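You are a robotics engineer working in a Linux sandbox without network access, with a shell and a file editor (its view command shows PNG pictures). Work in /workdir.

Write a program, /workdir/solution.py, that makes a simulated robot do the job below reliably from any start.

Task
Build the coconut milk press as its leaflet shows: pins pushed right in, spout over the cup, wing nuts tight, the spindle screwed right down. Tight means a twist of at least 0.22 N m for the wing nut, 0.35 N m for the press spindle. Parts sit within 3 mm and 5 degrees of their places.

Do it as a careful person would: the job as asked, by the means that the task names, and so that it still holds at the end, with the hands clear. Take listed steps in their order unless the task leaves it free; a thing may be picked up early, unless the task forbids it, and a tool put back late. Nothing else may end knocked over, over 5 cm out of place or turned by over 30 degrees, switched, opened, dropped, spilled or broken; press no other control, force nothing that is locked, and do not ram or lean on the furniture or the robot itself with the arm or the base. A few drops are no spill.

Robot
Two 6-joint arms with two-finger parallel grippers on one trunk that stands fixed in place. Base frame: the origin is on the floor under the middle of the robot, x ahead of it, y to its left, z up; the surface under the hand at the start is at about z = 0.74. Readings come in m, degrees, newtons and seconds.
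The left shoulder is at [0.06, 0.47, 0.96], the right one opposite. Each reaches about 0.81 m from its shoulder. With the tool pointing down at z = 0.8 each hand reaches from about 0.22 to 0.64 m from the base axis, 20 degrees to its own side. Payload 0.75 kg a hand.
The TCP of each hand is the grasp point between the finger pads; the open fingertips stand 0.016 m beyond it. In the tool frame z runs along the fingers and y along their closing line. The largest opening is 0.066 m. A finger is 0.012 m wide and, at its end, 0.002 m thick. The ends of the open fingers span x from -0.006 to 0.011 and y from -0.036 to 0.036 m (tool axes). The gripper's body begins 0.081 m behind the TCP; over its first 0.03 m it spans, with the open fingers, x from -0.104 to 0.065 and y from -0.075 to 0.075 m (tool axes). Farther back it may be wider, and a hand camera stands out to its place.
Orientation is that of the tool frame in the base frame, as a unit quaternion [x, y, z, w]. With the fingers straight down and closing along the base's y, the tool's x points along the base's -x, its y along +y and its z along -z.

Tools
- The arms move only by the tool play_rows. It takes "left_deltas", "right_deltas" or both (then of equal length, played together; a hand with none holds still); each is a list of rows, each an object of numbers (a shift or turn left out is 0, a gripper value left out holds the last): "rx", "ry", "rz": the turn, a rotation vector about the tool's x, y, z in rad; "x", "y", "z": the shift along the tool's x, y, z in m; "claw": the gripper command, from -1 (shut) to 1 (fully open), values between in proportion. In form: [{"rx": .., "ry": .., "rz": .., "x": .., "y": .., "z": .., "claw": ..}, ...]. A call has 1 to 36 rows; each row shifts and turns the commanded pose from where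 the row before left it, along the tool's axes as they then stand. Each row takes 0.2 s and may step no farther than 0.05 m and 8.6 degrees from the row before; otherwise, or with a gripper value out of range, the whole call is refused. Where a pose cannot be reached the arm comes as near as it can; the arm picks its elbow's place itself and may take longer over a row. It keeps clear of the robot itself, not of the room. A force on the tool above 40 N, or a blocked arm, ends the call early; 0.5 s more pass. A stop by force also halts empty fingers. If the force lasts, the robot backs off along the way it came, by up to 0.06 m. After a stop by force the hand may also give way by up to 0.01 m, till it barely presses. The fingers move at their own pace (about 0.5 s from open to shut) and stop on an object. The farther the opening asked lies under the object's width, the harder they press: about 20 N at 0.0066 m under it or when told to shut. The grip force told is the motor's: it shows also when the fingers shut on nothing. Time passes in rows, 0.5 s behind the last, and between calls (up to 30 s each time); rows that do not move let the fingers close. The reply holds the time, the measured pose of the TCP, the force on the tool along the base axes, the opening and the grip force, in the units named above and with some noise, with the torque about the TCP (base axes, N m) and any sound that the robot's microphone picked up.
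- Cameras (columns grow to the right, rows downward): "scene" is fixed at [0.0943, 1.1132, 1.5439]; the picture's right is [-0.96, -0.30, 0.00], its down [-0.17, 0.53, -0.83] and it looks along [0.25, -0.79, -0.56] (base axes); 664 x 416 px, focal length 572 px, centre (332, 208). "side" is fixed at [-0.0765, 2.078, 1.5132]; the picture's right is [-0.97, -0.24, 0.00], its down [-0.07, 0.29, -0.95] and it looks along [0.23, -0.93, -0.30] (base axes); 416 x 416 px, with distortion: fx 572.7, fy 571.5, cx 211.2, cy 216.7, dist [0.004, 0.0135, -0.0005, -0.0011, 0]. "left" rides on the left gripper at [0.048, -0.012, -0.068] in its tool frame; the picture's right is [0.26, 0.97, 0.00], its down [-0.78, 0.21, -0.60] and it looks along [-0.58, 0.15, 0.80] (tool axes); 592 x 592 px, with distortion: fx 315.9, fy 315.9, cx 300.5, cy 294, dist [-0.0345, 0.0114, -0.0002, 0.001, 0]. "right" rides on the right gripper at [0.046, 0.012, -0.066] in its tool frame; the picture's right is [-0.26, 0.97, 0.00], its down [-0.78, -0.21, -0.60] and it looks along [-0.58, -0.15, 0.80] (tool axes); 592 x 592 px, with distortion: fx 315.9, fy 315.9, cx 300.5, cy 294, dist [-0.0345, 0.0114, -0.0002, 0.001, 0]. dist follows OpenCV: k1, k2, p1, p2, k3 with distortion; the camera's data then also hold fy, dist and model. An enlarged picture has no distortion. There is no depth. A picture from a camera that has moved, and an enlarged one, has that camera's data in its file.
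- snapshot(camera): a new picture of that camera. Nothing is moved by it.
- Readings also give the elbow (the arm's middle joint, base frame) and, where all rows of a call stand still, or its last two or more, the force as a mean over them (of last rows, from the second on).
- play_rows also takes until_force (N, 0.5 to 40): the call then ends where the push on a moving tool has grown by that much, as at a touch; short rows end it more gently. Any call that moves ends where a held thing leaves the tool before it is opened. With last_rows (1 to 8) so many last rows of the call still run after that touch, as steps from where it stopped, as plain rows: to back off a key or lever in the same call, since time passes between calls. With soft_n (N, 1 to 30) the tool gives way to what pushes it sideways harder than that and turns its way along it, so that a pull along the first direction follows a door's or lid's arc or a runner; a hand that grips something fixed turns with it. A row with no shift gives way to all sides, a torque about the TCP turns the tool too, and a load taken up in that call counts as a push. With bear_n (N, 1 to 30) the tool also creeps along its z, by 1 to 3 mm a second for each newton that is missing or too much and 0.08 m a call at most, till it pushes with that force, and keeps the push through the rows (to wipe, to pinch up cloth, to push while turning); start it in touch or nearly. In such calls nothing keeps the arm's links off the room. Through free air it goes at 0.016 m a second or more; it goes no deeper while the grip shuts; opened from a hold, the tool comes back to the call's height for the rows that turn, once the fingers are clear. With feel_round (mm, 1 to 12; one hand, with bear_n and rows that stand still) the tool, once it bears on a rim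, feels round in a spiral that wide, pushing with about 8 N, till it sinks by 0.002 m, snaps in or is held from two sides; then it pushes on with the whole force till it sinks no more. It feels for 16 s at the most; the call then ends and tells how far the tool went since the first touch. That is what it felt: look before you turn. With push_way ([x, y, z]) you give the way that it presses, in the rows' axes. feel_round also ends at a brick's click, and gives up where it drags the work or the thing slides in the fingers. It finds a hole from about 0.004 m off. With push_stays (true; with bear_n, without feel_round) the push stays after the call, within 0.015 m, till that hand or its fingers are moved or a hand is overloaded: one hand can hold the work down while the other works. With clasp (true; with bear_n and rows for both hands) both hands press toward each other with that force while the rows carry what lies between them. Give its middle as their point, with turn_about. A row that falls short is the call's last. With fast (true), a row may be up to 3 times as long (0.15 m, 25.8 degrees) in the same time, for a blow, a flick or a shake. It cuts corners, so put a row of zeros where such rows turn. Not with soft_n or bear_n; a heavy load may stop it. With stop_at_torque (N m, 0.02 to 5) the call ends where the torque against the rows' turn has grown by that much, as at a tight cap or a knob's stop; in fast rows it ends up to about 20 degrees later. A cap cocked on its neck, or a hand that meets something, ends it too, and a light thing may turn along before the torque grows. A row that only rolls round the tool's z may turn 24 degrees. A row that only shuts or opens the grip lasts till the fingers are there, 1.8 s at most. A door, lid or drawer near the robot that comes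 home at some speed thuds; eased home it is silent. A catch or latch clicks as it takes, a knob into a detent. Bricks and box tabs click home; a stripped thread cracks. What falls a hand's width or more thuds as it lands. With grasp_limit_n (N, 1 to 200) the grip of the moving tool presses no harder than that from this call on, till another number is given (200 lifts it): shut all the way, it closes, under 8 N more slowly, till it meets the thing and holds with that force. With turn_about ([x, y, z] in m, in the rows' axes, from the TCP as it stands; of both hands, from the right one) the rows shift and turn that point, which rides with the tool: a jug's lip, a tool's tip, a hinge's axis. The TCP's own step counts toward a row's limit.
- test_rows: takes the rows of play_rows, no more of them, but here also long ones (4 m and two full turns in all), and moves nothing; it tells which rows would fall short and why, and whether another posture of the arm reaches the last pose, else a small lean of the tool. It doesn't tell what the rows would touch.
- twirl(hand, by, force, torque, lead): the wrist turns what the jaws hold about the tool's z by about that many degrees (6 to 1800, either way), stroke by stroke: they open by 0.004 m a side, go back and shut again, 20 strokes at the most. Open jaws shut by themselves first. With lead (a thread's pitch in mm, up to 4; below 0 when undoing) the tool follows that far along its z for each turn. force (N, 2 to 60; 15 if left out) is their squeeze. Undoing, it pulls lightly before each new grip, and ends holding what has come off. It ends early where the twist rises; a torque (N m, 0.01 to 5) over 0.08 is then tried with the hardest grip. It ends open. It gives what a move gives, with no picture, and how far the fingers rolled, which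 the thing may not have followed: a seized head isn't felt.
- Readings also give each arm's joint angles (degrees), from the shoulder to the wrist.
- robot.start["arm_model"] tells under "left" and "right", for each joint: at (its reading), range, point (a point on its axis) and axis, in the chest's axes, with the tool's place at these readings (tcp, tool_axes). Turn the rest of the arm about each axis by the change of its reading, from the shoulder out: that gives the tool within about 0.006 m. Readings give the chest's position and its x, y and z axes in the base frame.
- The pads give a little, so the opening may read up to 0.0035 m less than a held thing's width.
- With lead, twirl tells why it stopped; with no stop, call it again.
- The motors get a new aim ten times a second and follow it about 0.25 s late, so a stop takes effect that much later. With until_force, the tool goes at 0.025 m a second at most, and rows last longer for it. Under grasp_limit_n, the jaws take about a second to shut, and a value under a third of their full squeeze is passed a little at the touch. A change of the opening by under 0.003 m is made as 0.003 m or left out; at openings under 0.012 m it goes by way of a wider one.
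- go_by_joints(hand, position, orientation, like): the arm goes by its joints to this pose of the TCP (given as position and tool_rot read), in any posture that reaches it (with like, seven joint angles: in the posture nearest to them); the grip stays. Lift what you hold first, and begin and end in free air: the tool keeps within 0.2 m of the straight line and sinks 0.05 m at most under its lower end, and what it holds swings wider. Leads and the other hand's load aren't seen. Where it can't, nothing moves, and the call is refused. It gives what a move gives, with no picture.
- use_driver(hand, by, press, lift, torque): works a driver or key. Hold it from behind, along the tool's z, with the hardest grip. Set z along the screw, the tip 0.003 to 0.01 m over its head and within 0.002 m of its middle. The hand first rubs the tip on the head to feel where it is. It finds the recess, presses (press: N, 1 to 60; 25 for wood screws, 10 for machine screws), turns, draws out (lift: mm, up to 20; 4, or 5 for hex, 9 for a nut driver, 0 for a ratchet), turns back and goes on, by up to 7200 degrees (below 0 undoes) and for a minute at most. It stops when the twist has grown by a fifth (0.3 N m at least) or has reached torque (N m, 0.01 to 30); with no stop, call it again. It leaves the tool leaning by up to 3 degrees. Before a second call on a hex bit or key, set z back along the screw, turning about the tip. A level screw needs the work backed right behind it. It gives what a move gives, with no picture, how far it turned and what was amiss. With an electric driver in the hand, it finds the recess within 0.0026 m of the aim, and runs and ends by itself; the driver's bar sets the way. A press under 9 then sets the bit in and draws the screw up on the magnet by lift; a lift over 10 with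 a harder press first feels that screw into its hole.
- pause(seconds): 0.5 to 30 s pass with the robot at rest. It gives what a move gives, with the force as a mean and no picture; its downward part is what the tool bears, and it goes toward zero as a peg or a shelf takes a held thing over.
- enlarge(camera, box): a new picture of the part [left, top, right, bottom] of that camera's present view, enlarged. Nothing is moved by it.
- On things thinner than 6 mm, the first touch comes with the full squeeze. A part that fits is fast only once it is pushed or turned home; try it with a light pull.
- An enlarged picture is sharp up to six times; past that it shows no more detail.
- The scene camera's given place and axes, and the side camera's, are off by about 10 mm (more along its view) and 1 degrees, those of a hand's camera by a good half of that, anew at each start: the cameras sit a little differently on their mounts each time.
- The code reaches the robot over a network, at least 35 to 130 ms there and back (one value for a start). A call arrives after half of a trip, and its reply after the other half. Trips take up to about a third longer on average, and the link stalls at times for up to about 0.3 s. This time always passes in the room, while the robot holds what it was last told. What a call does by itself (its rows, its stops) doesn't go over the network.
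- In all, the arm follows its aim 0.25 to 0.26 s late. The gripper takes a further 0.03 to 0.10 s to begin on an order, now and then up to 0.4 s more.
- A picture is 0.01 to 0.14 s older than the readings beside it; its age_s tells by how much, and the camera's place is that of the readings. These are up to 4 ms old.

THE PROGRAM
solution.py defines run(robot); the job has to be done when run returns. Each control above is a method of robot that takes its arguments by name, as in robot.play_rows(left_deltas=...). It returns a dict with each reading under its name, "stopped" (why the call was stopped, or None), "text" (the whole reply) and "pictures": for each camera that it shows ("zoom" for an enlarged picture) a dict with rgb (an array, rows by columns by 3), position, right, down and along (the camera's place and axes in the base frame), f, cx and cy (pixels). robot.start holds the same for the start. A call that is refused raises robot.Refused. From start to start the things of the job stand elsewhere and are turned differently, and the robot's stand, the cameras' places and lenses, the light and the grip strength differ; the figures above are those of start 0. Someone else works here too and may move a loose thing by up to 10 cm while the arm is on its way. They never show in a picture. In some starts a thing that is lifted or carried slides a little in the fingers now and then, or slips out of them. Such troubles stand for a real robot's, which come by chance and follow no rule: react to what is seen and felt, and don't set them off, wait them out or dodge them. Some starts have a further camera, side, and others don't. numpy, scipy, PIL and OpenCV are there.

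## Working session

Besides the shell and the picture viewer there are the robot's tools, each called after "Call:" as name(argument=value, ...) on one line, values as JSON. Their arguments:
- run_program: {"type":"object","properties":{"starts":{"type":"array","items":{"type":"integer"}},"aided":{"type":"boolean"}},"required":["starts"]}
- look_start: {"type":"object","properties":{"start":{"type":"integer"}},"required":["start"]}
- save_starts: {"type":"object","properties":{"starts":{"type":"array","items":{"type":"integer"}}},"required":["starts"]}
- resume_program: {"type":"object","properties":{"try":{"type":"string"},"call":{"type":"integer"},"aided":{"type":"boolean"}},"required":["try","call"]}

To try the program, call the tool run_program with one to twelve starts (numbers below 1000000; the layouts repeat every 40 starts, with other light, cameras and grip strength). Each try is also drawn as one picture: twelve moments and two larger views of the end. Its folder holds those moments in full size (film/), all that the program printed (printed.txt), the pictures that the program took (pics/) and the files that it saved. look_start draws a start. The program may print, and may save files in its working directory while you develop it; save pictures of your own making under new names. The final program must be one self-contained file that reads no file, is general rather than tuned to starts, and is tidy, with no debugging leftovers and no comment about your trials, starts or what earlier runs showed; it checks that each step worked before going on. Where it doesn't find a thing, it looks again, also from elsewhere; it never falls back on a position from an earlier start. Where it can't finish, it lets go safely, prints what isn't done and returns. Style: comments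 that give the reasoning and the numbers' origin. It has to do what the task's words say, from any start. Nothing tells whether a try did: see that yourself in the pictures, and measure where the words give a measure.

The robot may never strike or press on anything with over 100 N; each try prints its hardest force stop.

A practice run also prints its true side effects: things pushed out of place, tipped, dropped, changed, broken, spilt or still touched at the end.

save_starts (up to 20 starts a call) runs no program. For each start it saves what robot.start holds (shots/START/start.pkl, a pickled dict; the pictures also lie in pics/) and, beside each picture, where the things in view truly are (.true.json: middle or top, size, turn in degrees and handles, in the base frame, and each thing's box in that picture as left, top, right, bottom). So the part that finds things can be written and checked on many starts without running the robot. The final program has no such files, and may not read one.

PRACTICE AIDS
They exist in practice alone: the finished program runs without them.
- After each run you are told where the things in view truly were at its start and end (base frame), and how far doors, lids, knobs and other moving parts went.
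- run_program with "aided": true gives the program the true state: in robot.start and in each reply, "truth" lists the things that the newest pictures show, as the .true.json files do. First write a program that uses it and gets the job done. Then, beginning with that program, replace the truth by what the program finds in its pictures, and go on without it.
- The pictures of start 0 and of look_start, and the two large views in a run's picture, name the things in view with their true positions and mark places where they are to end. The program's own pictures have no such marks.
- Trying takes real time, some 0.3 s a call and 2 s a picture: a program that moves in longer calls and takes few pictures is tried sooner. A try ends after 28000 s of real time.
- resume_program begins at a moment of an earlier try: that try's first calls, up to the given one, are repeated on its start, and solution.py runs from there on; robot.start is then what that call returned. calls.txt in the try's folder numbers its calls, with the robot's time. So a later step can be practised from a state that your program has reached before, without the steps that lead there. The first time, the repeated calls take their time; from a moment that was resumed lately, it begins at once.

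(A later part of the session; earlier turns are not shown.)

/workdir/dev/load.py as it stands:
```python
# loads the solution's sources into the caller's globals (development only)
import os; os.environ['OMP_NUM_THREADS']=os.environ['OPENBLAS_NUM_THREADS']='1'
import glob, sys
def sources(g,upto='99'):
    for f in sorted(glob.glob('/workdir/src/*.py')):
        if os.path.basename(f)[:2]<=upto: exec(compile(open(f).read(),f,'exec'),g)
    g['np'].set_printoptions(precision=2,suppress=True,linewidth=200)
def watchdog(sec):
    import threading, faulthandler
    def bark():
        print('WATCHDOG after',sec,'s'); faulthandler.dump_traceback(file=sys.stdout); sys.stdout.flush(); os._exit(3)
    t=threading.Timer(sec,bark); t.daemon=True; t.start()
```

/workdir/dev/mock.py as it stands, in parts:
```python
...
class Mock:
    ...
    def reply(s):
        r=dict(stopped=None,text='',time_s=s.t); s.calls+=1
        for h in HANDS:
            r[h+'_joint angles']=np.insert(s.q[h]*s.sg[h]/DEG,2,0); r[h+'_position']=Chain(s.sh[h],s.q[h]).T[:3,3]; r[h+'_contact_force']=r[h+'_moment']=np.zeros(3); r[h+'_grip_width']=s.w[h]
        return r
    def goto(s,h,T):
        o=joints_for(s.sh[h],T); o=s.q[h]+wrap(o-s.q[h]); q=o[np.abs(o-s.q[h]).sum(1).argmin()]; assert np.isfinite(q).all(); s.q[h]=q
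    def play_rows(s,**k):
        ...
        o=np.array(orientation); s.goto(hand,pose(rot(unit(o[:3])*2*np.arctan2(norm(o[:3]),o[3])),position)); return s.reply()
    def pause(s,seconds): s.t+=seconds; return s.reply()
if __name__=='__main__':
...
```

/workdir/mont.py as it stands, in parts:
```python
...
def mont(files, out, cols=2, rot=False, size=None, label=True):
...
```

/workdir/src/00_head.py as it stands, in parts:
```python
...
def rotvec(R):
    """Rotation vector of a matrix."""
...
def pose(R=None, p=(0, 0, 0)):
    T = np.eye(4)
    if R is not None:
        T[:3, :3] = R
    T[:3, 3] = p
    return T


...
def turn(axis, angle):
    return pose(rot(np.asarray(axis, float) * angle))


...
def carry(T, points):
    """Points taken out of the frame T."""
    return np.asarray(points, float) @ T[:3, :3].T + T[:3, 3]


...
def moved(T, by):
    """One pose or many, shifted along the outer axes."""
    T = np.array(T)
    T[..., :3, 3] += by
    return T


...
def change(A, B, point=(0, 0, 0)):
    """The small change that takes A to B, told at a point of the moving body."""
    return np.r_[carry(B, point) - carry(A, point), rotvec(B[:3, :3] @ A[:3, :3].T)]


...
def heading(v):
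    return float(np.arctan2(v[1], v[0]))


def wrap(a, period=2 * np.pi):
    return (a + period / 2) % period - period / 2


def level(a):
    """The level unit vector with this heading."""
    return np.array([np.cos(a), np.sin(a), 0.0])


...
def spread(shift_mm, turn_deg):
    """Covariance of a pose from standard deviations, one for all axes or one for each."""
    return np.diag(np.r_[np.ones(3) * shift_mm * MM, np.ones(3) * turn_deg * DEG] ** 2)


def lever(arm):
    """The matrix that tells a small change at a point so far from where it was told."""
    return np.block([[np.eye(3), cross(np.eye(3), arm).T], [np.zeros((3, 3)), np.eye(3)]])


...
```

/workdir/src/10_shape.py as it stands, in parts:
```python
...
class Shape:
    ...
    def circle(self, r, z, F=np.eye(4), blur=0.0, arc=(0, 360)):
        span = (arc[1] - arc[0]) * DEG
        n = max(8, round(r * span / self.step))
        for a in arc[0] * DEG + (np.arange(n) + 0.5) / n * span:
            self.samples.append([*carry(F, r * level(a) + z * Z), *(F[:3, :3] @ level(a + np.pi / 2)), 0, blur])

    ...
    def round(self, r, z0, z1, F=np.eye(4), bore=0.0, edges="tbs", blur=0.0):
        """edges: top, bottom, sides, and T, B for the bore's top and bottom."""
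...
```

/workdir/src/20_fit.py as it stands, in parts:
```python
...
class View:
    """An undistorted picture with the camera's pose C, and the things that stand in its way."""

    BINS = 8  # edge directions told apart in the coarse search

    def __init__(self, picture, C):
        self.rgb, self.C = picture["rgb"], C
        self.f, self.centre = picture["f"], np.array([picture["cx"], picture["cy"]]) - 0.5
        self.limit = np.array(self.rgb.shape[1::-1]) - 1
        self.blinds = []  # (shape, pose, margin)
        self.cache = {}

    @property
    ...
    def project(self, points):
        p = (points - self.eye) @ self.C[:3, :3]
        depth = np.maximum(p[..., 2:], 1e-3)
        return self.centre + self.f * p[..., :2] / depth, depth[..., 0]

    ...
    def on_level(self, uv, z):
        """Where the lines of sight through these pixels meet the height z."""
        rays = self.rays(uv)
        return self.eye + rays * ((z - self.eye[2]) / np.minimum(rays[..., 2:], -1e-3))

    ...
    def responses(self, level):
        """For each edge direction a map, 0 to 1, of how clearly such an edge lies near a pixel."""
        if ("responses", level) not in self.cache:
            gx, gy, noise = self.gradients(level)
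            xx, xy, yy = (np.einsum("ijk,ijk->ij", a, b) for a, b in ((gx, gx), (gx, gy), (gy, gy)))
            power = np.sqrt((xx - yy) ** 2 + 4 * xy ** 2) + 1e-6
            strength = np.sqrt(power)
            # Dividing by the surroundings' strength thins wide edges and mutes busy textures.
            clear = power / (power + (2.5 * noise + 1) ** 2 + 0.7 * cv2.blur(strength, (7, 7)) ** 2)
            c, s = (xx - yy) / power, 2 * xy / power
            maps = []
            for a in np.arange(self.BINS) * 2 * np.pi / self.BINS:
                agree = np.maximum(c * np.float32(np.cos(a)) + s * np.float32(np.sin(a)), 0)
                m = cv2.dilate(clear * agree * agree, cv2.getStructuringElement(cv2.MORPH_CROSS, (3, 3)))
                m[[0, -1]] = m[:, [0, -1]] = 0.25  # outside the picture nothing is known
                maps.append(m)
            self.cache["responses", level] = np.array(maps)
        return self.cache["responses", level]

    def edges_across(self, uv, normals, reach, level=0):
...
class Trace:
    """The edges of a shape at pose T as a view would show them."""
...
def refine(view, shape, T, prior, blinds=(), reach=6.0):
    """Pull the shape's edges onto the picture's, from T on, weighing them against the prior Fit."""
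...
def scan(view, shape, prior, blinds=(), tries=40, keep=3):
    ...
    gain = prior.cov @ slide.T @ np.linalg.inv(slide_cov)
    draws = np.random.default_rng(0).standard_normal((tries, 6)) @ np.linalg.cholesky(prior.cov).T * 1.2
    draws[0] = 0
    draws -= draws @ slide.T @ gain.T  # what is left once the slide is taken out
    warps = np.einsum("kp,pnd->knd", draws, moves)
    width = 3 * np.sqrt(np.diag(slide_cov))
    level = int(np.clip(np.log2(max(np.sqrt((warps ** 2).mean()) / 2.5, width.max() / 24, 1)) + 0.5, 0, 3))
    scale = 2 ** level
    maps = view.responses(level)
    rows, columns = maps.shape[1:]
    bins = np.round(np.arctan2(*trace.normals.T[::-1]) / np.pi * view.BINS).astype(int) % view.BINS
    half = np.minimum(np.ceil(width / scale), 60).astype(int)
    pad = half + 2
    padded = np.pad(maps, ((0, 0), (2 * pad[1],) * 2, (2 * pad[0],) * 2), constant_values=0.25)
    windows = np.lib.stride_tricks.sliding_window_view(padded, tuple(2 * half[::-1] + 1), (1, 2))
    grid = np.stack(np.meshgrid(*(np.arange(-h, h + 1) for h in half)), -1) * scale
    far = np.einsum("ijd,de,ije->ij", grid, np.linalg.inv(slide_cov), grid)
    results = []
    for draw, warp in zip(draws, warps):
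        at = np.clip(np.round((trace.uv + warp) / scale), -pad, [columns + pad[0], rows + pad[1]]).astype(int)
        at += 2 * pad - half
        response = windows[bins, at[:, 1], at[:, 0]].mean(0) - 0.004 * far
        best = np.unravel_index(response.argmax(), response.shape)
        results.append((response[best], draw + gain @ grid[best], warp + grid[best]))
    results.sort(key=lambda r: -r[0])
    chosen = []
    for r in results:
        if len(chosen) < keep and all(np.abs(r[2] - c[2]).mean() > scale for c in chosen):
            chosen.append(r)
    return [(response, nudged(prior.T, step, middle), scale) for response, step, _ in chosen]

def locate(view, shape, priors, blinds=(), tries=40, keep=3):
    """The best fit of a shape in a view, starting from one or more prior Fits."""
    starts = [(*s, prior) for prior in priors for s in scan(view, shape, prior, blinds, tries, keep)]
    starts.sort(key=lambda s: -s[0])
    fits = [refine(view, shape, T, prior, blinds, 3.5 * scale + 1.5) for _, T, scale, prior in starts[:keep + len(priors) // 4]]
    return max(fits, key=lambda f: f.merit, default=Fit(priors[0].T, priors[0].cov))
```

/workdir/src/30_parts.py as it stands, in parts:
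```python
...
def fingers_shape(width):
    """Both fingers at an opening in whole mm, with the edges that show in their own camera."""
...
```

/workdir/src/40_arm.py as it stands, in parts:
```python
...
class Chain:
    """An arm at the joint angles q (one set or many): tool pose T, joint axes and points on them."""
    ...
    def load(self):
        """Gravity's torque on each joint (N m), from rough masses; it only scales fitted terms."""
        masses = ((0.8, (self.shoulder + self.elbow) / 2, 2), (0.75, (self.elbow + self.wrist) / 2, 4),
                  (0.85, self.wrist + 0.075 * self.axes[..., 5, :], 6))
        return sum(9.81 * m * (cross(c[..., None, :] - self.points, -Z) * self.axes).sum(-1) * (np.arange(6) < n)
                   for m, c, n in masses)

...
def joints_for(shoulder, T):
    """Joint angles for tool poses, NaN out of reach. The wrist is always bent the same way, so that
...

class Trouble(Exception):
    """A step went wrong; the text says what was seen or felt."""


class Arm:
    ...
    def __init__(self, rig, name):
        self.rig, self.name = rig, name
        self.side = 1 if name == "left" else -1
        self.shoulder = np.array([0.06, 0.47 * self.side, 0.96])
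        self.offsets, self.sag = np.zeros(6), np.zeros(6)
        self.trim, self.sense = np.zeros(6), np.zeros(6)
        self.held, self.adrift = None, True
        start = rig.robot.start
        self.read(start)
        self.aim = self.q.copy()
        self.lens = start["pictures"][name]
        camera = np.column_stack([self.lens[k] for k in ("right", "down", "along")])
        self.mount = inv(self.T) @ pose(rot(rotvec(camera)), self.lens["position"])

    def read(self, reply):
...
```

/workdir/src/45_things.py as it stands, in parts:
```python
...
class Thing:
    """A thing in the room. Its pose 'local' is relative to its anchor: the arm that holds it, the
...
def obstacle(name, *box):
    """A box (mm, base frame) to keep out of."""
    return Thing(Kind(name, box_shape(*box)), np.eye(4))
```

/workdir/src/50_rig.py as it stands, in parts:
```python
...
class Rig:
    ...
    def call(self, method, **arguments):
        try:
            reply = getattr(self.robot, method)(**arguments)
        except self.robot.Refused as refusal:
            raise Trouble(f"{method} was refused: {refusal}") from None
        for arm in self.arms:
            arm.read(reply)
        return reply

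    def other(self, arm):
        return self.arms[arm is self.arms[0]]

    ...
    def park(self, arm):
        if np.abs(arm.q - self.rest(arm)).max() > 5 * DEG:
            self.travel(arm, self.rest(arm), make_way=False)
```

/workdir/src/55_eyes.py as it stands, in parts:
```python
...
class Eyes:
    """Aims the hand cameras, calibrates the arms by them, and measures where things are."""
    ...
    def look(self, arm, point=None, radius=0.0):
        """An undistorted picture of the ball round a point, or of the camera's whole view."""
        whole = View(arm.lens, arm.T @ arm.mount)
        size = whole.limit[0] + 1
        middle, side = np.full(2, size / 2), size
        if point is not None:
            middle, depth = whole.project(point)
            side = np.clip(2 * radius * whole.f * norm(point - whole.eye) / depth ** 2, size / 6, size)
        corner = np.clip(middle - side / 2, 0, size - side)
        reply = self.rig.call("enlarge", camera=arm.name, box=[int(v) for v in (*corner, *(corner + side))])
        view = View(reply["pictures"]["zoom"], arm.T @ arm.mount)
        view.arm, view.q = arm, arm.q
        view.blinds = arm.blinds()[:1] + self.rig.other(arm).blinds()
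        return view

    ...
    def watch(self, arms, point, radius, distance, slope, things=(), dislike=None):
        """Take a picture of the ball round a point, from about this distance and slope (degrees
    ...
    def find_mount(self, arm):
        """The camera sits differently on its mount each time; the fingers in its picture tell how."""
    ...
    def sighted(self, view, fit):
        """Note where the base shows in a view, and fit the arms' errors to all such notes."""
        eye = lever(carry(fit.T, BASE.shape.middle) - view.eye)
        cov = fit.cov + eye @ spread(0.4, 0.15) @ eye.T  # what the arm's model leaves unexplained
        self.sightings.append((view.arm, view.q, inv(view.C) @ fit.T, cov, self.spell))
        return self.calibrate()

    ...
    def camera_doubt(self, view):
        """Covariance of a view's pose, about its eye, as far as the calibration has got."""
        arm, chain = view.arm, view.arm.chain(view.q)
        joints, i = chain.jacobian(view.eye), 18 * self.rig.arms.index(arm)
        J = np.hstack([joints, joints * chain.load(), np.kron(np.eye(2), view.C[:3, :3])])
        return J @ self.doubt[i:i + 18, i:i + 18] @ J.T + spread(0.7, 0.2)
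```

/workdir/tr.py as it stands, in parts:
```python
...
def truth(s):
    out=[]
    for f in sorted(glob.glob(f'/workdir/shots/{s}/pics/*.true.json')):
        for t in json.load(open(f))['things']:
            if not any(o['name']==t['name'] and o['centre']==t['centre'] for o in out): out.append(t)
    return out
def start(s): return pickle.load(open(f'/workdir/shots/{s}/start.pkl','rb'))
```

```bash
cd /workdir; cat > src/60_find.py <<'E'


# ---------------------------------------------------------------- finding things

def colour_mask(view, colour):
    r, g, b = cv2.GaussianBlur(view.rgb.astype(np.float32), (0, 0), 1.2).transpose(2, 0, 1) + 6
    if colour == "red":
        return (r > 1.6 * g) & (np.abs(g - b) < 0.4 * (r - g))
    return (g > 2.0 * b) & (r < 1.7 * g) & (r > g)


def patches(view, colour, height):
    """Patches of a colour, largest first, as (area in square metres, place if it lies at this height)."""
    mask = cv2.morphologyEx(colour_mask(view, colour).astype(np.uint8), cv2.MORPH_CLOSE, np.ones((5, 5), np.uint8))
    _, _, stats, centres = cv2.connectedComponentsWithStats(mask)
    places = view.on_level(centres[1:], height)
    areas = stats[1:, cv2.CC_STAT_AREA] * (view.project(places)[1] / view.f) ** 2
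    return sorted(zip(areas, places), key=lambda p: -p[0])


def lying(kind, rest, yaw, place):
    """The pose of a part in one of its rests, with its middle over a place on a level top."""
    T = turn(Z, yaw) @ rest
    return moved(T, place - carry(T, kind.shape.middle) * [1, 1, 0])


class Finder:
    """Finds the base, the boards and the loose parts, wherever they are."""

    def __init__(self, rig, eyes):
        self.rig, self.eyes = rig, eyes
        self.base = None

    def first_sight(self):
        """The base is the largest red thing on the table. The arms aren't calibrated yet."""
        left, right = self.rig.arms
        for arm, y in ((left, 0.05), (right, -0.05), (left, 0.25), (right, -0.25)):
            place = np.array([0.48, y, TABLE])
            for radius in (0.5, 0.18):
                view = self.eyes.watch([arm], place, radius, 0.42, 60)
                found = [p for area, p in patches(view, "red", TABLE + 0.02) if area > 0.01 and 0.2 < p[0] < 0.8]
                if not found:
                    break
                place = found[0] - 0.02 * Z
            else:
                priors = [Fit(lying(BASE, np.eye(4), yaw, place), spread((10, 10, 15), (3, 3, 7)))
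                          for yaw in np.arange(0, 360, 20) * DEG]
                fit = locate(view, BASE.shape, priors, tries=60)
                fit = refine(view, BASE.shape, fit.T, Fit(fit.T, spread(20, 5)))
                print('first', fit.score)
                if fit.score > 0.55:
                    self.base = Thing(BASE, self.eyes.sighted(view, fit)[0])
                    self.rig.things.append(self.base)
                    return
        raise Trouble("the base is nowhere to be seen")

    def calibrate(self, arm):
        """Look at the base from one more posture, unlike those before."""
        eyes, base = self.eyes, self.base
        before = np.array([s[1] for s in eyes.sightings if s[0] is arm]).reshape(-1, 6)

        def dislike(_, q, toward):
            novelty = norm((q[..., None, :] - before) * [1, 1, 1, 1, 1, 0.5], axis=-1).min(-1, initial=1.4)
            return -1.5 * novelty + np.maximum(np.abs(q[..., 3]) - 1.5, 0)

        view = eyes.watch([arm], base.middle, 0.15, 0.33, 55, [base], dislike)
        across = lever(base.middle - view.eye)
        prior = Fit(base.T, across @ eyes.camera_doubt(view) @ across.T + spread((3, 3, 1), (0.3, 0.3, 1)))
        fit = locate(view, BASE.shape, [prior], tries=100, keep=4)
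        fit = refine(view, BASE.shape, fit.T, Fit(fit.T, spread(20, 5)))
        if fit.score > 0.55:
            base.T, misfit = eyes.sighted(view, fit)
            print(arm.name, arm.q / DEG, 'score %.2f misfit %.1f' % (fit.score, misfit), change(prior.T, fit.T, BASE.shape.middle) / np.repeat([MM, DEG], 3))
        else:
            print(arm.name, 'bad', fit.score)
E
cat > dev/tap.py <<'E'
# development helpers: loads the sources, draws overlays, saves views
import load, pickle, os
load.sources(globals())
def overlay(view,items,scale=1):
    im=np.ascontiguousarray(view.rgb[...,::-1]).copy()
    if scale!=1: im=cv2.resize(im,None,fx=scale,fy=scale,interpolation=cv2.INTER_CUBIC)
    cols=[(0,255,0),(255,0,255),(255,255,0),(0,255,255),(255,0,0),(0,128,255)]
    for k,(shape,T) in enumerate(items):
        for u,v in (Trace(view,shape,T,(),1500).uv+.5)*scale-.5: cv2.circle(im,(int(u*8+4),int(v*8+4)),5,cols[k%6],-1,cv2.LINE_AA,3)
    return im
def pack(v): return dict(png=cv2.imencode('.png',v.rgb)[1],f=v.f,cx=v.centre[0]+.5,cy=v.centre[1]+.5,C=v.C,blinds=[(('F',[w for w in range(67) if fingers_shape(w) is s][0]) if s not in (BODY,LINK) else ('B' if s is BODY else 'L',0),T,m) for s,T,m in v.blinds])
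def unpack(d):
    v=View(dict(d,rgb=cv2.imdecode(d['png'],1)),d['C']); v.blinds=[(fingers_shape(k[1]) if k[0]=='F' else BODY if k[0]=='B' else LINK,T,m) for k,T,m in d['blinds']]; return v
E
cat > solution.py <<'E'
import sys; sys.path.append('/workdir/dev')
from tap import *
def run(robot):
    load.watchdog(900); t0=time.time()
    rig=Rig(robot); eyes=Eyes(rig); F=Finder(rig,eyes)
    unknown=[obstacle('x',180,1000,-900,900,0,925),obstacle('y',610,1000,-900,900,0,1010)]; rig.things+=unknown
    for arm in rig.arms: eyes.find_mount(arm)
    F.first_sight()
    for k in range(4):
        for arm in rig.arms: F.calibrate(arm)
    for arm in rig.arms: print(arm.offsets/DEG,arm.sag/DEG,change(arm.first_mount,arm.mount)/np.repeat([MM,DEG],3))
    print('base',F.base.middle*1e3,heading(F.base.T[:3,0])/DEG,[t for t in robot.start['truth'] if t['name']=='press base'], time.time()-t0)
    views=[]; c=F.base.middle*[1,1,0]+TABLE*Z; truth={}
    call=rig.call
    def tap(m,**a):
        r=call(m,**a)
        for t in r.get('truth',[]): truth[t['name'],tuple(t['centre'])]=t
        return r
    rig.call=tap
    views.append(eyes.watch(rig.arms,c+[.27,0,.13],.3,.6,45))
    for arm in rig.arms:
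        rig.park(rig.other(arm))
        views.append(eyes.watch([arm],c+.29*arm.side*Y,.25,.55,65))
        for x,y in [(-.13,.42),(.07,.42),(.24,.42),(.24,.2),(.07,.2),(-.13,.2),(-.17,0)]:
            if arm.side<0 and (y==0 or x>.2 and y<.3): continue
            views.append(eyes.watch([arm],c+[x,y*arm.side,0],.14,.4,70))
    pickle.dump(dict(views=[pack(v) for v in views],truth=list(truth.values()),base=F.base.T),open('survey.pkl','wb'))
    print(time.time()-t0)
E
python3 - <<'E'
p='/workdir/dev/mock.py'; s=open(p).read()
s=s.replace("o=s.q[h]+wrap(o-s.q[h]); q=o[np.abs(o-s.q[h]).sum(1).argmin()];","q=o;")
s=s.replace("    def pause","    def enlarge(s,camera,box):\n        assert 0<=box[0]<box[2]<=592 and 0<=box[1]<box[3]<=592,box\n        r=s.reply(); r['pictures']={'zoom':s.start['pictures'][camera]}; return r\n    def pause")
open(p,'w').write(s)
E
cd dev; timeout 100 python3 mock.py 2>&1 | tail -12
```

```text
first 0.2192247358379483
first 0.156970989285801
Traceback (most recent call last):
  File "/workdir/dev/mock.py", line 31, in <module>
    import runpy, os; os.chdir('/tmp'); m=Mock(0); runpy.run_path('/workdir/solution.py')['run'](m); print(m.t,m.calls)
                                                   ~~~~~~~~~~~~~~~~~~~~~~~~~~~~~~~~~~~~~~~~~~~~~^^^
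  File "/workdir/solution.py", line 8, in run
    F.first_sight()
    ~~~~~~~~~~~~~^^
  File "/workdir/src/60_find.py", line 55, in first_sight
    raise Trouble("the base is nowhere to be seen")
tap.Trouble: the base is nowhere to be seen
```

Call:
run_program(starts=[1,2], aided=true)

```text
start 1: the program crashed; ended at 1 s after 2 calls; force stops 0; side effects: none; picture: runs/013_start1/film.png
truly, at the start (base frame, m): press base middle [0.469, 0.03, 0.768], turned -91.0 degrees; white milk cup middle [0.331, 0.394, 0.767], turned 144.0 degrees; drip pan middle [0.386, 0.254, 0.763], turned -20.0 degrees; press basket middle [0.652, 0.396, 0.777], turned -21.0 degrees; press plunger middle [0.53, 0.316, 0.785], turned 167.0 degrees; press post middle [0.575, -0.147, 0.831], turned -87.0 degrees; locking pin middle [0.351, -0.112, 0.755], turned -44.0 degrees; press post middle [0.578, -0.207, 0.831], turned -87.0 degrees; locking pin middle [0.374, -0.225, 0.755], turned -46.0 degrees; press crosshead middle [0.489, -0.236, 0.761], turned -87.0 degrees; wing nut middle [0.308, -0.417, 0.748], turned 146.0 degrees; wing nut middle [0.414, -0.326, 0.756], turned -19.0 degrees; press spindle middle [0.544, -0.377, 0.755], turned 135.0 degrees; press basket board middle [0.468, 0.334, 0.744], turned -90.0 degrees; press frame board middle [0.479, -0.237, 0.765], turned -87.0 degrees
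truly, at the end (base frame, m): press base middle [0.469, 0.03, 0.768], turned -91.0 degrees; white milk cup middle [0.331, 0.394, 0.767], turned 144.0 degrees; drip pan middle [0.386, 0.254, 0.763], turned -20.0 degrees; press basket middle [0.652, 0.396, 0.777], turned -21.0 degrees; press plunger middle [0.53, 0.316, 0.785], turned 167.0 degrees; press post middle [0.575, -0.147, 0.831], turned -87.0 degrees; locking pin middle [0.351, -0.112, 0.755], turned -44.0 degrees; press post middle [0.578, -0.207, 0.831], turned -87.0 degrees; locking pin middle [0.374, -0.225, 0.755], turned -46.0 degrees; press crosshead middle [0.489, -0.236, 0.761], turned -87.0 degrees; wing nut middle [0.308, -0.417, 0.748], turned 146.0 degrees; wing nut middle [0.414, -0.326, 0.756], turned -19.0 degrees; press spindle middle [0.544, -0.377, 0.755], turned 135.0 degrees; press basket board middle [0.468, 0.334, 0.744], turned -90.0 degrees; press frame board middle [0.479, -0.237, 0.765], turned -87.0 degrees
Traceback (most recent call last):
  File "solution.py", line 7, in run
    for arm in rig.arms: eyes.find_mount(arm)
                         ~~~~~~~~~~~~~~~^^^^^
  File "/workdir/src/55_eyes.py", line 92, in find_mount
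    view = self.look(arm)
  File "/workdir/src/55_eyes.py", line 25, in look
    reply = self.rig.call("enlarge", camera=arm.name, box=[int(v) for v in (*corner, *(corner + side))])
  File "/workdir/src/50_rig.py", line 22, in call
    arm.read(reply)
    ~~~~~~~~^^^^^^^
  File "/workdir/src/40_arm.py", line 117, in read
    a = np.array(reply[f"{self.name}_joint angles"])[[0, 1, 3, 4, 5, 6]] * DEG
                 ~~~~~^^^^^^^^^^^^^^^^^^^^^^^^^^^^^
KeyError: 'left_joint angles'

start 2: the program crashed; ended at 1 s after 2 calls; force stops 0; side effects: none; picture: runs/013_start2/film.png
truly, at the start (base frame, m): press base middle [0.417, -0.035, 0.768], turned -92.0 degrees; white milk cup middle [0.298, 0.365, 0.767], turned -137.0 degrees; drip pan middle [0.456, 0.236, 0.763], turned -170.0 degrees; press basket middle [0.626, 0.322, 0.777], turned 92.0 degrees; press plunger middle [0.588, 0.153, 0.783], turned 90.0 degrees; press post middle [0.513, -0.215, 0.831], turned -88.0 degrees; locking pin middle [0.283, -0.178, 0.755], turned -16.0 degrees; press post middle [0.515, -0.275, 0.831], turned -88.0 degrees; locking pin middle [0.332, -0.294, 0.755], turned -51.0 degrees; press crosshead middle [0.427, -0.304, 0.761], turned -88.0 degrees; wing nut middle [0.286, -0.427, 0.756], turned 97.0 degrees; wing nut middle [0.359, -0.392, 0.756], turned 22.0 degrees; press spindle middle [0.544, -0.391, 0.76], turned 113.0 degrees; press frame board middle [0.417, -0.304, 0.765], turned -88.0 degrees; press basket board middle [0.436, 0.284, 0.744], turned -95.0 degrees
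truly, at the end (base frame, m): press base middle [0.417, -0.035, 0.768], turned -92.0 degrees; white milk cup middle [0.298, 0.365, 0.767], turned -137.0 degrees; drip pan middle [0.456, 0.236, 0.763], turned -170.0 degrees; press basket middle [0.626, 0.322, 0.777], turned 92.0 degrees; press plunger middle [0.588, 0.153, 0.783], turned 90.0 degrees; press post middle [0.513, -0.215, 0.831], turned -88.0 degrees; locking pin middle [0.283, -0.178, 0.755], turned -16.0 degrees; press post middle [0.515, -0.275, 0.831], turned -88.0 degrees; locking pin middle [0.332, -0.294, 0.755], turned -51.0 degrees; press crosshead middle [0.427, -0.304, 0.761], turned -88.0 degrees; wing nut middle [0.286, -0.427, 0.756], turned 97.0 degrees; wing nut middle [0.359, -0.392, 0.756], turned 22.0 degrees; press spindle middle [0.544, -0.391, 0.76], turned 113.0 degrees; press frame board middle [0.417, -0.304, 0.765], turned -88.0 degrees; press basket board middle [0.436, 0.284, 0.744], turned -95.0 degrees
Traceback (most recent call last):
  File "solution.py", line 7, in run
    for arm in rig.arms: eyes.find_mount(arm)
                         ~~~~~~~~~~~~~~~^^^^^
  File "/workdir/src/55_eyes.py", line 92, in find_mount
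    view = self.look(arm)
  File "/workdir/src/55_eyes.py", line 25, in look
    reply = self.rig.call("enlarge", camera=arm.name, box=[int(v) for v in (*corner, *(corner + side))])
  File "/workdir/src/50_rig.py", line 22, in call
    arm.read(reply)
    ~~~~~~~~^^^^^^^
  File "/workdir/src/40_arm.py", line 117, in read
    a = np.array(reply[f"{self.name}_joint angles"])[[0, 1, 3, 4, 5, 6]] * DEG
                 ~~~~~^^^^^^^^^^^^^^^^^^^^^^^^^^^^^
KeyError: 'left_joint angles'
```

```bash
cd /workdir; python3 - <<'E'
p='src/50_rig.py'; s=open(p).read()
s=s.replace('''        for arm in self.arms:
            arm.read(reply)
''','''        if method != "enlarge":
            for arm in self.arms:
                arm.read(reply)
''')
open(p,'w').write(s)
p='src/40_arm.py'; s=open(p).read()
s=s.replace('''        camera = np.column_stack([self.lens[k] for k in ("right", "down", "along")])
        self.mount = inv(self.T) @ pose(rot(rotvec(camera)), self.lens["position"])
''','''        self.told_mount = self.mount = self.first_mount = inv(self.T) @ told_place(self.lens)
''')
s=s.replace('''class Trouble(''','''def told_place(picture):
    """A camera's pose as the robot tells it."""
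    axes = np.column_stack([picture[k] for k in ("right", "down", "along")])
    return pose(rot(cv2.Rodrigues(axes)[0]), picture["position"])


class Trouble(''')
open(p,'w').write(s)
p='src/55_eyes.py'; s=open(p).read()
s=s.replace('''        view = View(reply["pictures"]["zoom"], arm.T @ arm.mount)
''','''        picture = reply["pictures"]["zoom"]
        # The arm may have crept on since its last reading; the picture tells where it is now.
        q = joints_for(arm.shoulder, told_place(picture) @ inv(arm.told_mount))
        print('   crept', change(Chain(arm.shoulder, arm.q).T, Chain(arm.shoulder, q).T) / np.repeat([MM, DEG], 3))
        if np.abs(q - arm.q).max() < 2 * DEG:
            arm.q = q
        view = View(picture, arm.T @ arm.mount)
''')
open(p,'w').write(s)
E
cd dev; timeout 100 python3 mock.py 2>&1 | tail -3
```

```text
  File "/workdir/src/60_find.py", line 55, in first_sight
    raise Trouble("the base is nowhere to be seen")
tap.Trouble: the base is nowhere to be seen
```

Call:
run_program(starts=[1], aided=true)

```text
start 1: the program ran to its end; ended at 89 s after 60 calls; force stops 0; side effects: none; picture: runs/014_start1/film.png
truly, at the start (base frame, m): press base middle [0.469, 0.03, 0.768], turned -91.0 degrees; white milk cup middle [0.331, 0.394, 0.767], turned 144.0 degrees; drip pan middle [0.386, 0.254, 0.763], turned -20.0 degrees; press basket middle [0.652, 0.396, 0.777], turned -21.0 degrees; press plunger middle [0.53, 0.316, 0.785], turned 167.0 degrees; press post middle [0.575, -0.147, 0.831], turned -87.0 degrees; locking pin middle [0.351, -0.112, 0.755], turned -44.0 degrees; press post middle [0.578, -0.207, 0.831], turned -87.0 degrees; locking pin middle [0.374, -0.225, 0.755], turned -46.0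 degrees; press crosshead middle [0.489, -0.236, 0.761], turned -87.0 degrees; wing nut middle [0.308, -0.417, 0.748], turned 146.0 degrees; wing nut middle [0.414, -0.326, 0.756], turned -19.0 degrees; press spindle middle [0.544, -0.377, 0.755], turned 135.0 degrees; press basket board middle [0.468, 0.334, 0.744], turned -90.0 degrees; press frame board middle [0.479, -0.237, 0.765], turned -87.0 degrees
truly, at the end (base frame, m): press base middle [0.469, 0.03, 0.768], turned -91.0 degrees; white milk cup middle [0.331, 0.394, 0.767], turned 144.0 degrees; drip pan middle [0.386, 0.254, 0.763], turned -20.0 degrees; press basket middle [0.652, 0.396, 0.777], turned -21.0 degrees; press plunger middle [0.53, 0.316, 0.785], turned 167.0 degrees; press post middle [0.575, -0.147, 0.831], turned -87.0 degrees; locking pin middle [0.351, -0.112, 0.755], turned -44.0 degrees; press post middle [0.578, -0.207, 0.831], turned -87.0 degrees; locking pin middle [0.374, -0.225, 0.755], turned -46.0 degrees; press crosshead middle [0.489, -0.236, 0.761], turned -87.0 degrees; wing nut middle [0.308, -0.417, 0.748], turned 146.0 degrees; wing nut middle [0.414, -0.326, 0.756], turned -19.0 degrees; press spindle middle [0.544, -0.377, 0.755], turned 135.0 degrees; press frame board middle [0.479, -0.237, 0.765], turned -87.0 degrees; press basket board middle [0.468, 0.334, 0.744], turned -90.0 degrees
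.08]
   crept [ 0.08 -0.14 -0.15  0.01 -0.05  0.02]
first 0.8079915826897395
   crept [-0.13  0.61 -0.14 -0.12  0.1  -0.01]
left [ -62.5    12.61   93.34   20.52   48.95 -159.29] score 0.77 misfit 0.2 [ 1.41  1.45  0.14  0.08 -0.3   0.1 ]
   crept [-0.17 -0.23 -0.2   0.15  0.1  -0.11]
right [45.54 23.15 70.   10.27 70.43 41.2 ] score 0.84 misfit 0.0 [ 5.98 -3.65 -0.08 -0.05 -0.29 -0.91]
   crept [-0.43  0.06 -0.83 -0.11 -0.02 -0.17]
left [-69.46  13.32  97.71  42.2   49.6  103.65] score 0.78 misfit 0.6 [ 0.95  0.24  0.12 -0.03 -0.24 -0.  ]
   crept [-0.13 -0.12  0.08  0.17 -0.2  -0.06]
right [  31.5    28.95   66.46   25.61   67.2  -120.57] score 0.70 misfit 1.3 [ 1.03  0.62 -2.06 -0.14 -0.06 -0.15]
   crept [-0.98 -0.97 -0.32 -0.25  0.13  0.11]
left [-29.72  13.57  93.01 -25.19  50.39 114.16] score 0.73 misfit 1.9 [ 0.47 -3.38  1.89 -0.4   0.13  0.07]
   crept [-1.17 -0.09 -0.25  0.11 -0.13 -0.03]
right [  73.47   22.74   81.23  -41.17   58.24 -104.05] score 0.75 misfit 0.3 [ 1.31  0.46  1.76  0.17 -0.14 -0.38]
   crept [-0.7   0.47 -0.53 -0.01  0.12 -0.03]
left [-31.77   6.46 106.58 -38.33  43.04 -81.47] score 0.84 misfit 2.1 [ 0.82  0.25  1.61 -0.25  0.01 -0.05]
   crept [-0.86 -0.44 -0.35  0.18  0.03 -0.06]
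right [ 66.82  21.53  77.6  -22.33  57.69 162.07] score 0.74 misfit 0.2 [ 0.17 -0.11  0.16  0.08 -0.01 -0.04]
[-0.23  0.79 -0.53  0.92  1.7  -0.82] [ 0.   -0.07 -0.02  0.    0.06  0.  ] [ 0.29 -0.1  -0.01  0.06 -0.07 -0.  ]
[-0.28  0.23  0.36  0.85  0.32 -1.43] [ 0.   -0.06  0.    0.   -0.01  0.  ] [-0.07 -0.   -0.08 -0.02 -0.12 -0.01]
base [465.8   29.66 768.35] -1.0590160391683823 [{'name': 'press base', 'centre': [0.469, 0.03, 0.768], 'size': [0.204, 0.196, 0.056], 'yaw': -91.0, 'tilt': 0, 'foot_top_z': [0.74, 0.796]}] 48.40105319023132
   crept [-0.88 -1.13 -0.83 -0.02 -0.16  0.08]
   crept [-0.35  0.86 -0.26  0.01  0.1   0.1 ]
   crept [-0.31  0.79 -0.48  0.05  0.14 -0.02]
   crept [-0.05  0.51 -0.09 -0.06  0.01  0.03]
   crept [-0.27  0.52 -0.39 -0.08  0.03  0.06]
   crept [-0.28  0.92 -0.85  0.01  0.13  0.01]
   crept [-1.11  0.62 -0.12  0.    0.09 -0.06]
   crept [-1.09  0.13  0.3  -0.03  0.14  0.05]
   crept [-0.88  0.48 -0.26 -0.05  0.07 -0.04]
   crept [-0.74 -0.46 -0.4   0.05  0.16 -0.05]
   crept [-0.28 -0.75 -0.57 -0.07  0.16 -0.02]
   crept [-0.23 -0.57 -0.01  0.06  0.02 -0.09]
   crept [-0.9  -0.48 -0.22  0.1  -0.03 -0.06]
   crept [-0.7  -0.86 -0.45  0.16  0.06 -0.1 ]
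   crept [-0.61 -0.99 -0.22  0.05  0.04 -0.09]
87.70706129074097
```

```bash
cd /workdir; cat > dev/sv.py <<'E'
from tap import *
import sys; sys.path.append('/workdir'); from mont import mont
def survey(run):
    d=pickle.load(open(f'/workdir/runs/{run}/survey.pkl','rb')); d['views']=[unpack(v) for v in d['views']]; return d
if __name__=='__main__':
    d=survey(sys.argv[1]); mont([v.rgb[...,::-1] for v in d['views']],'/workdir/v/'+sys.argv[2],5,size=330); print(d['views'][0].rgb.shape)
E
cd dev; python3 sv.py 014_start1 k2.png; cat ../runs/014_start1/pics/*zoom*.json | head -c 900; ls ../runs/014_start1/pics | head -5
```

```text
(592, 592, 3)
{"position": [0.3416, 0.1383, 1.031], "right": [-0.2494, 0.9683, 0.0141], "down": [0.7845, 0.1935, 0.5892], "along": [0.5677, 0.1581, -0.8078], "f": 307.5, "cx": 301.5, "cy": 293.6, "age_s": 0.051}{"position": [0.3105, -0.2022, 1.1179], "right": [0.2521, 0.9675, -0.0218], "down": [0.7889, -0.1924, 0.5836], "along": [0.5605, -0.1644, -0.8117], "f": 307.5, "cx": 301.5, "cy": 293.6, "age_s": 0.04}{"position": [0.3128, 0.1475, 1.1095], "right": [0.2624, 0.9632, -0.0584], "down": [0.6435, -0.1295, 0.7544], "along": [0.7191, -0.2355, -0.6538], "f": 307.5, "cx": 301.5, "cy": 293.6, "age_s": 0.032}{"position": [0.2732, 0.1259, 1.1095], "right": [0.2721, 0.9607, -0.0551], "down": [0.6388, -0.1375, 0.757], "along": [0.7197, -0.2412, -0.6511], "f": 568.0, "cx": 335.8, "cy": 542.8, "age_s": 0.024}{"position": [0.3135, 0.0228, 1.0614], "right": [-0.8914, -0.2535, -0.3756], "down": [-0.3559, 0.9048, 0000_left.json
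000_left.png
000_right.json
000_right.png
000_scene.json
```

View /workdir/v/k2.png

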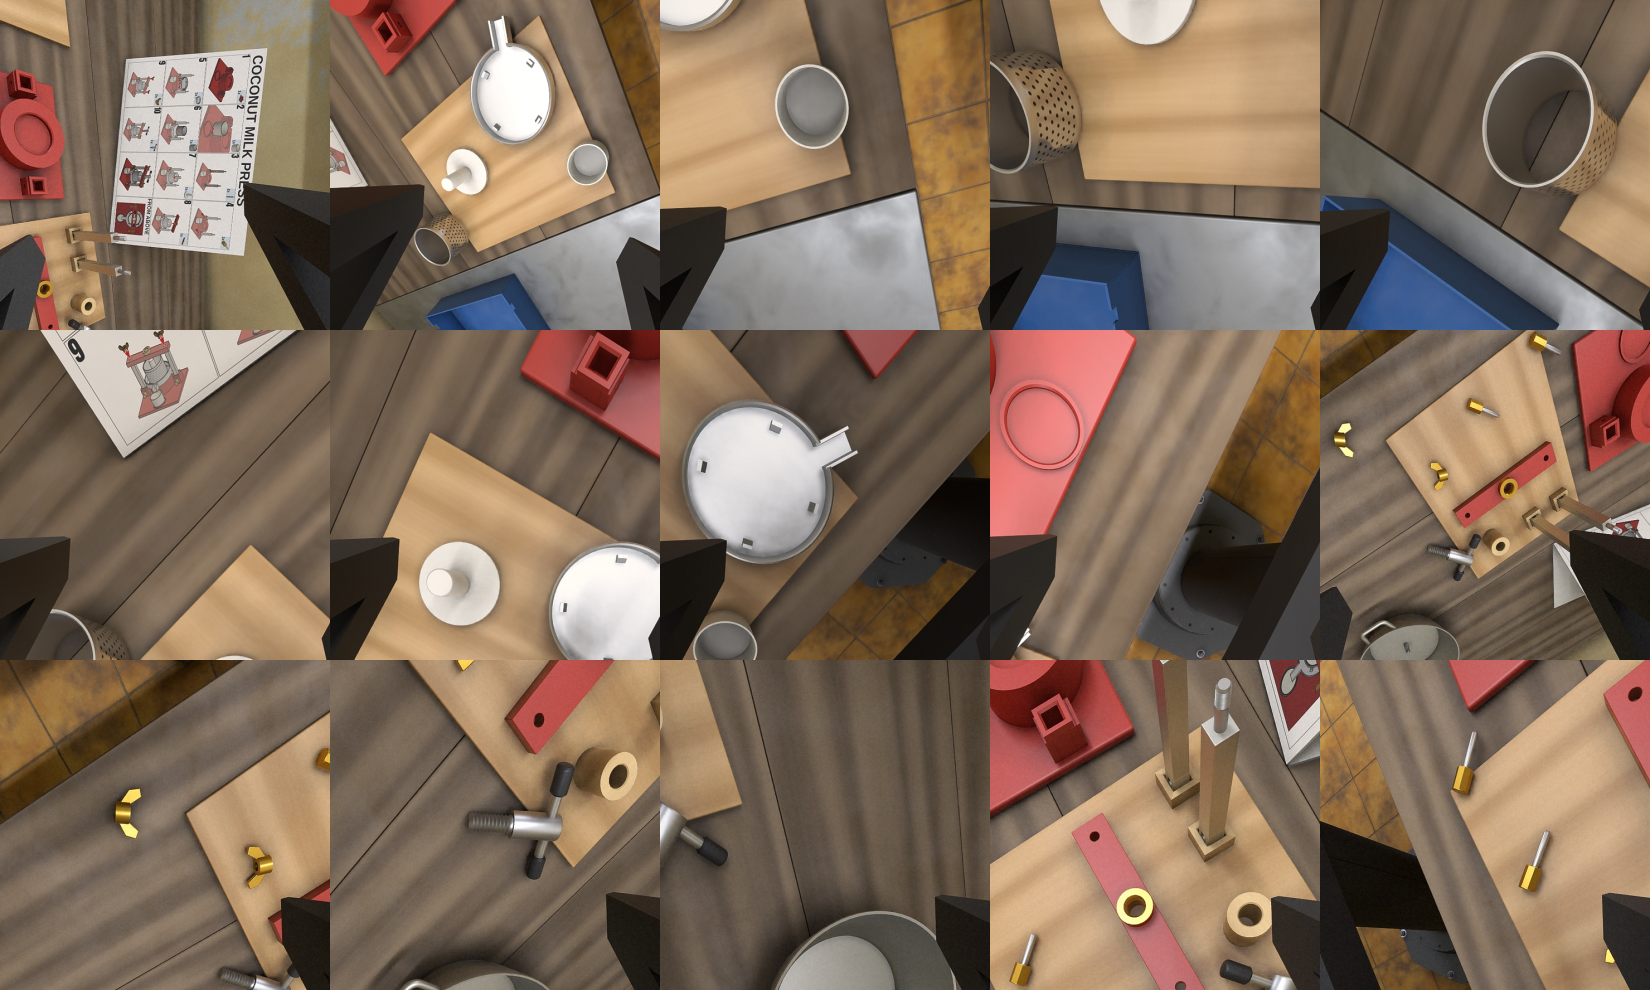

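```bash
cd /workdir; python3 - <<'E'
p='src/20_fit.py'; s=open(p).read()
s=s.replace('''            maps = []
            for a in''','''            maps = []
            for a in''')
s=s.replace('''                m = cv2.dilate(clear * agree * agree, cv2.getStructuringElement(cv2.MORPH_CROSS, (3, 3)))
                m[[0, -1]] = m[:, [0, -1]] = 0.25  # outside the picture nothing is known
                maps.append(m)
            self.cache["responses", level] = np.array(maps)
        return self.cache["responses", level]
''','''                maps.append(cv2.dilate(clear * agree * agree, cv2.getStructuringElement(cv2.MORPH_CROSS, (3, 3))))
            pad = 2 * self.SLIDE + 2  # outside the picture nothing is known
            self.cache["responses", level] = np.pad(maps, ((0, 0), (pad, pad), (pad, pad)), constant_values=0.25)
        return self.cache["responses", level]

    def slide(self, uv, normals, level, half):
        """The mean response to these edge samples, shifted by up to half (x, y) pixels of a level."""
        windows = np.lib.stride_tricks.sliding_window_view(self.responses(level), tuple(2 * half[::-1] + 1), (1, 2))
        bins = np.round(np.arctan2(normals[:, 1], normals[:, 0]) / np.pi * self.BINS).astype(int) % self.BINS
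        at = np.clip(np.round(uv / 2 ** level) + 2 * self.SLIDE + 2 - half, 0, np.array(windows.shape[2:0:-1]) - 1).astype(int)
        return windows[bins, at[:, 1], at[:, 0]].mean(0)
''')
s=s.replace('''    BINS = 8  # edge directions told apart in the coarse search
''','''    BINS, SLIDE = 8, 48  # the coarse search: edge directions told apart, pixels of its widest shift
''')
a=s.index('    maps = view.responses(level)\n    rows'); b=s.index('    grid = np.stack(np.meshgrid')
s=s[:a]+'''    half = np.minimum(np.ceil(width / scale), view.SLIDE).astype(int)
'''+s[b:]
a=s.index('        at = np.clip(np.round((trace.uv + warp)'); b=s.index('        best = np.unravel_index')
s=s[:a]+'''        response = view.slide(trace.uv + warp, trace.normals, level, half) - 0.004 * far
'''+s[b:]
open(p,'w').write(s)
E
cd dev; python3 - <<'E'
from sv import *
d=survey('014_start1'); v=d['views'][0]
print([t for t in d['truth'] if 'leaf' in t['name']])
k=592/330
uv=np.array([[127,59],[110,243],[244,255],[267,48]])*k
b=v.on_level(uv[:2],TABLE); print(b*1e3,norm(b[0]-b[1])); t=v.on_level(uv[2:],TABLE+.265); print(t*1e3,norm(t[0]-t[1]))
E
```

```text
[{'name': 'press leaflet', 'centre': [0.81, 0.005, 0.873], 'size': [0.42, 0.193, 0.265], 'yaw': -103.0, 'tilt': 0, 'foot_top_z': [0.74, 1.005]}]
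[[ 766.19  229.87  740.  ]
 [ 671.11 -183.51  740.  ]] 0.42416721143519825
[[ 808.87 -212.09 1005.  ]
 [ 897.51  189.76 1005.  ]] 0.4115070226013467
```

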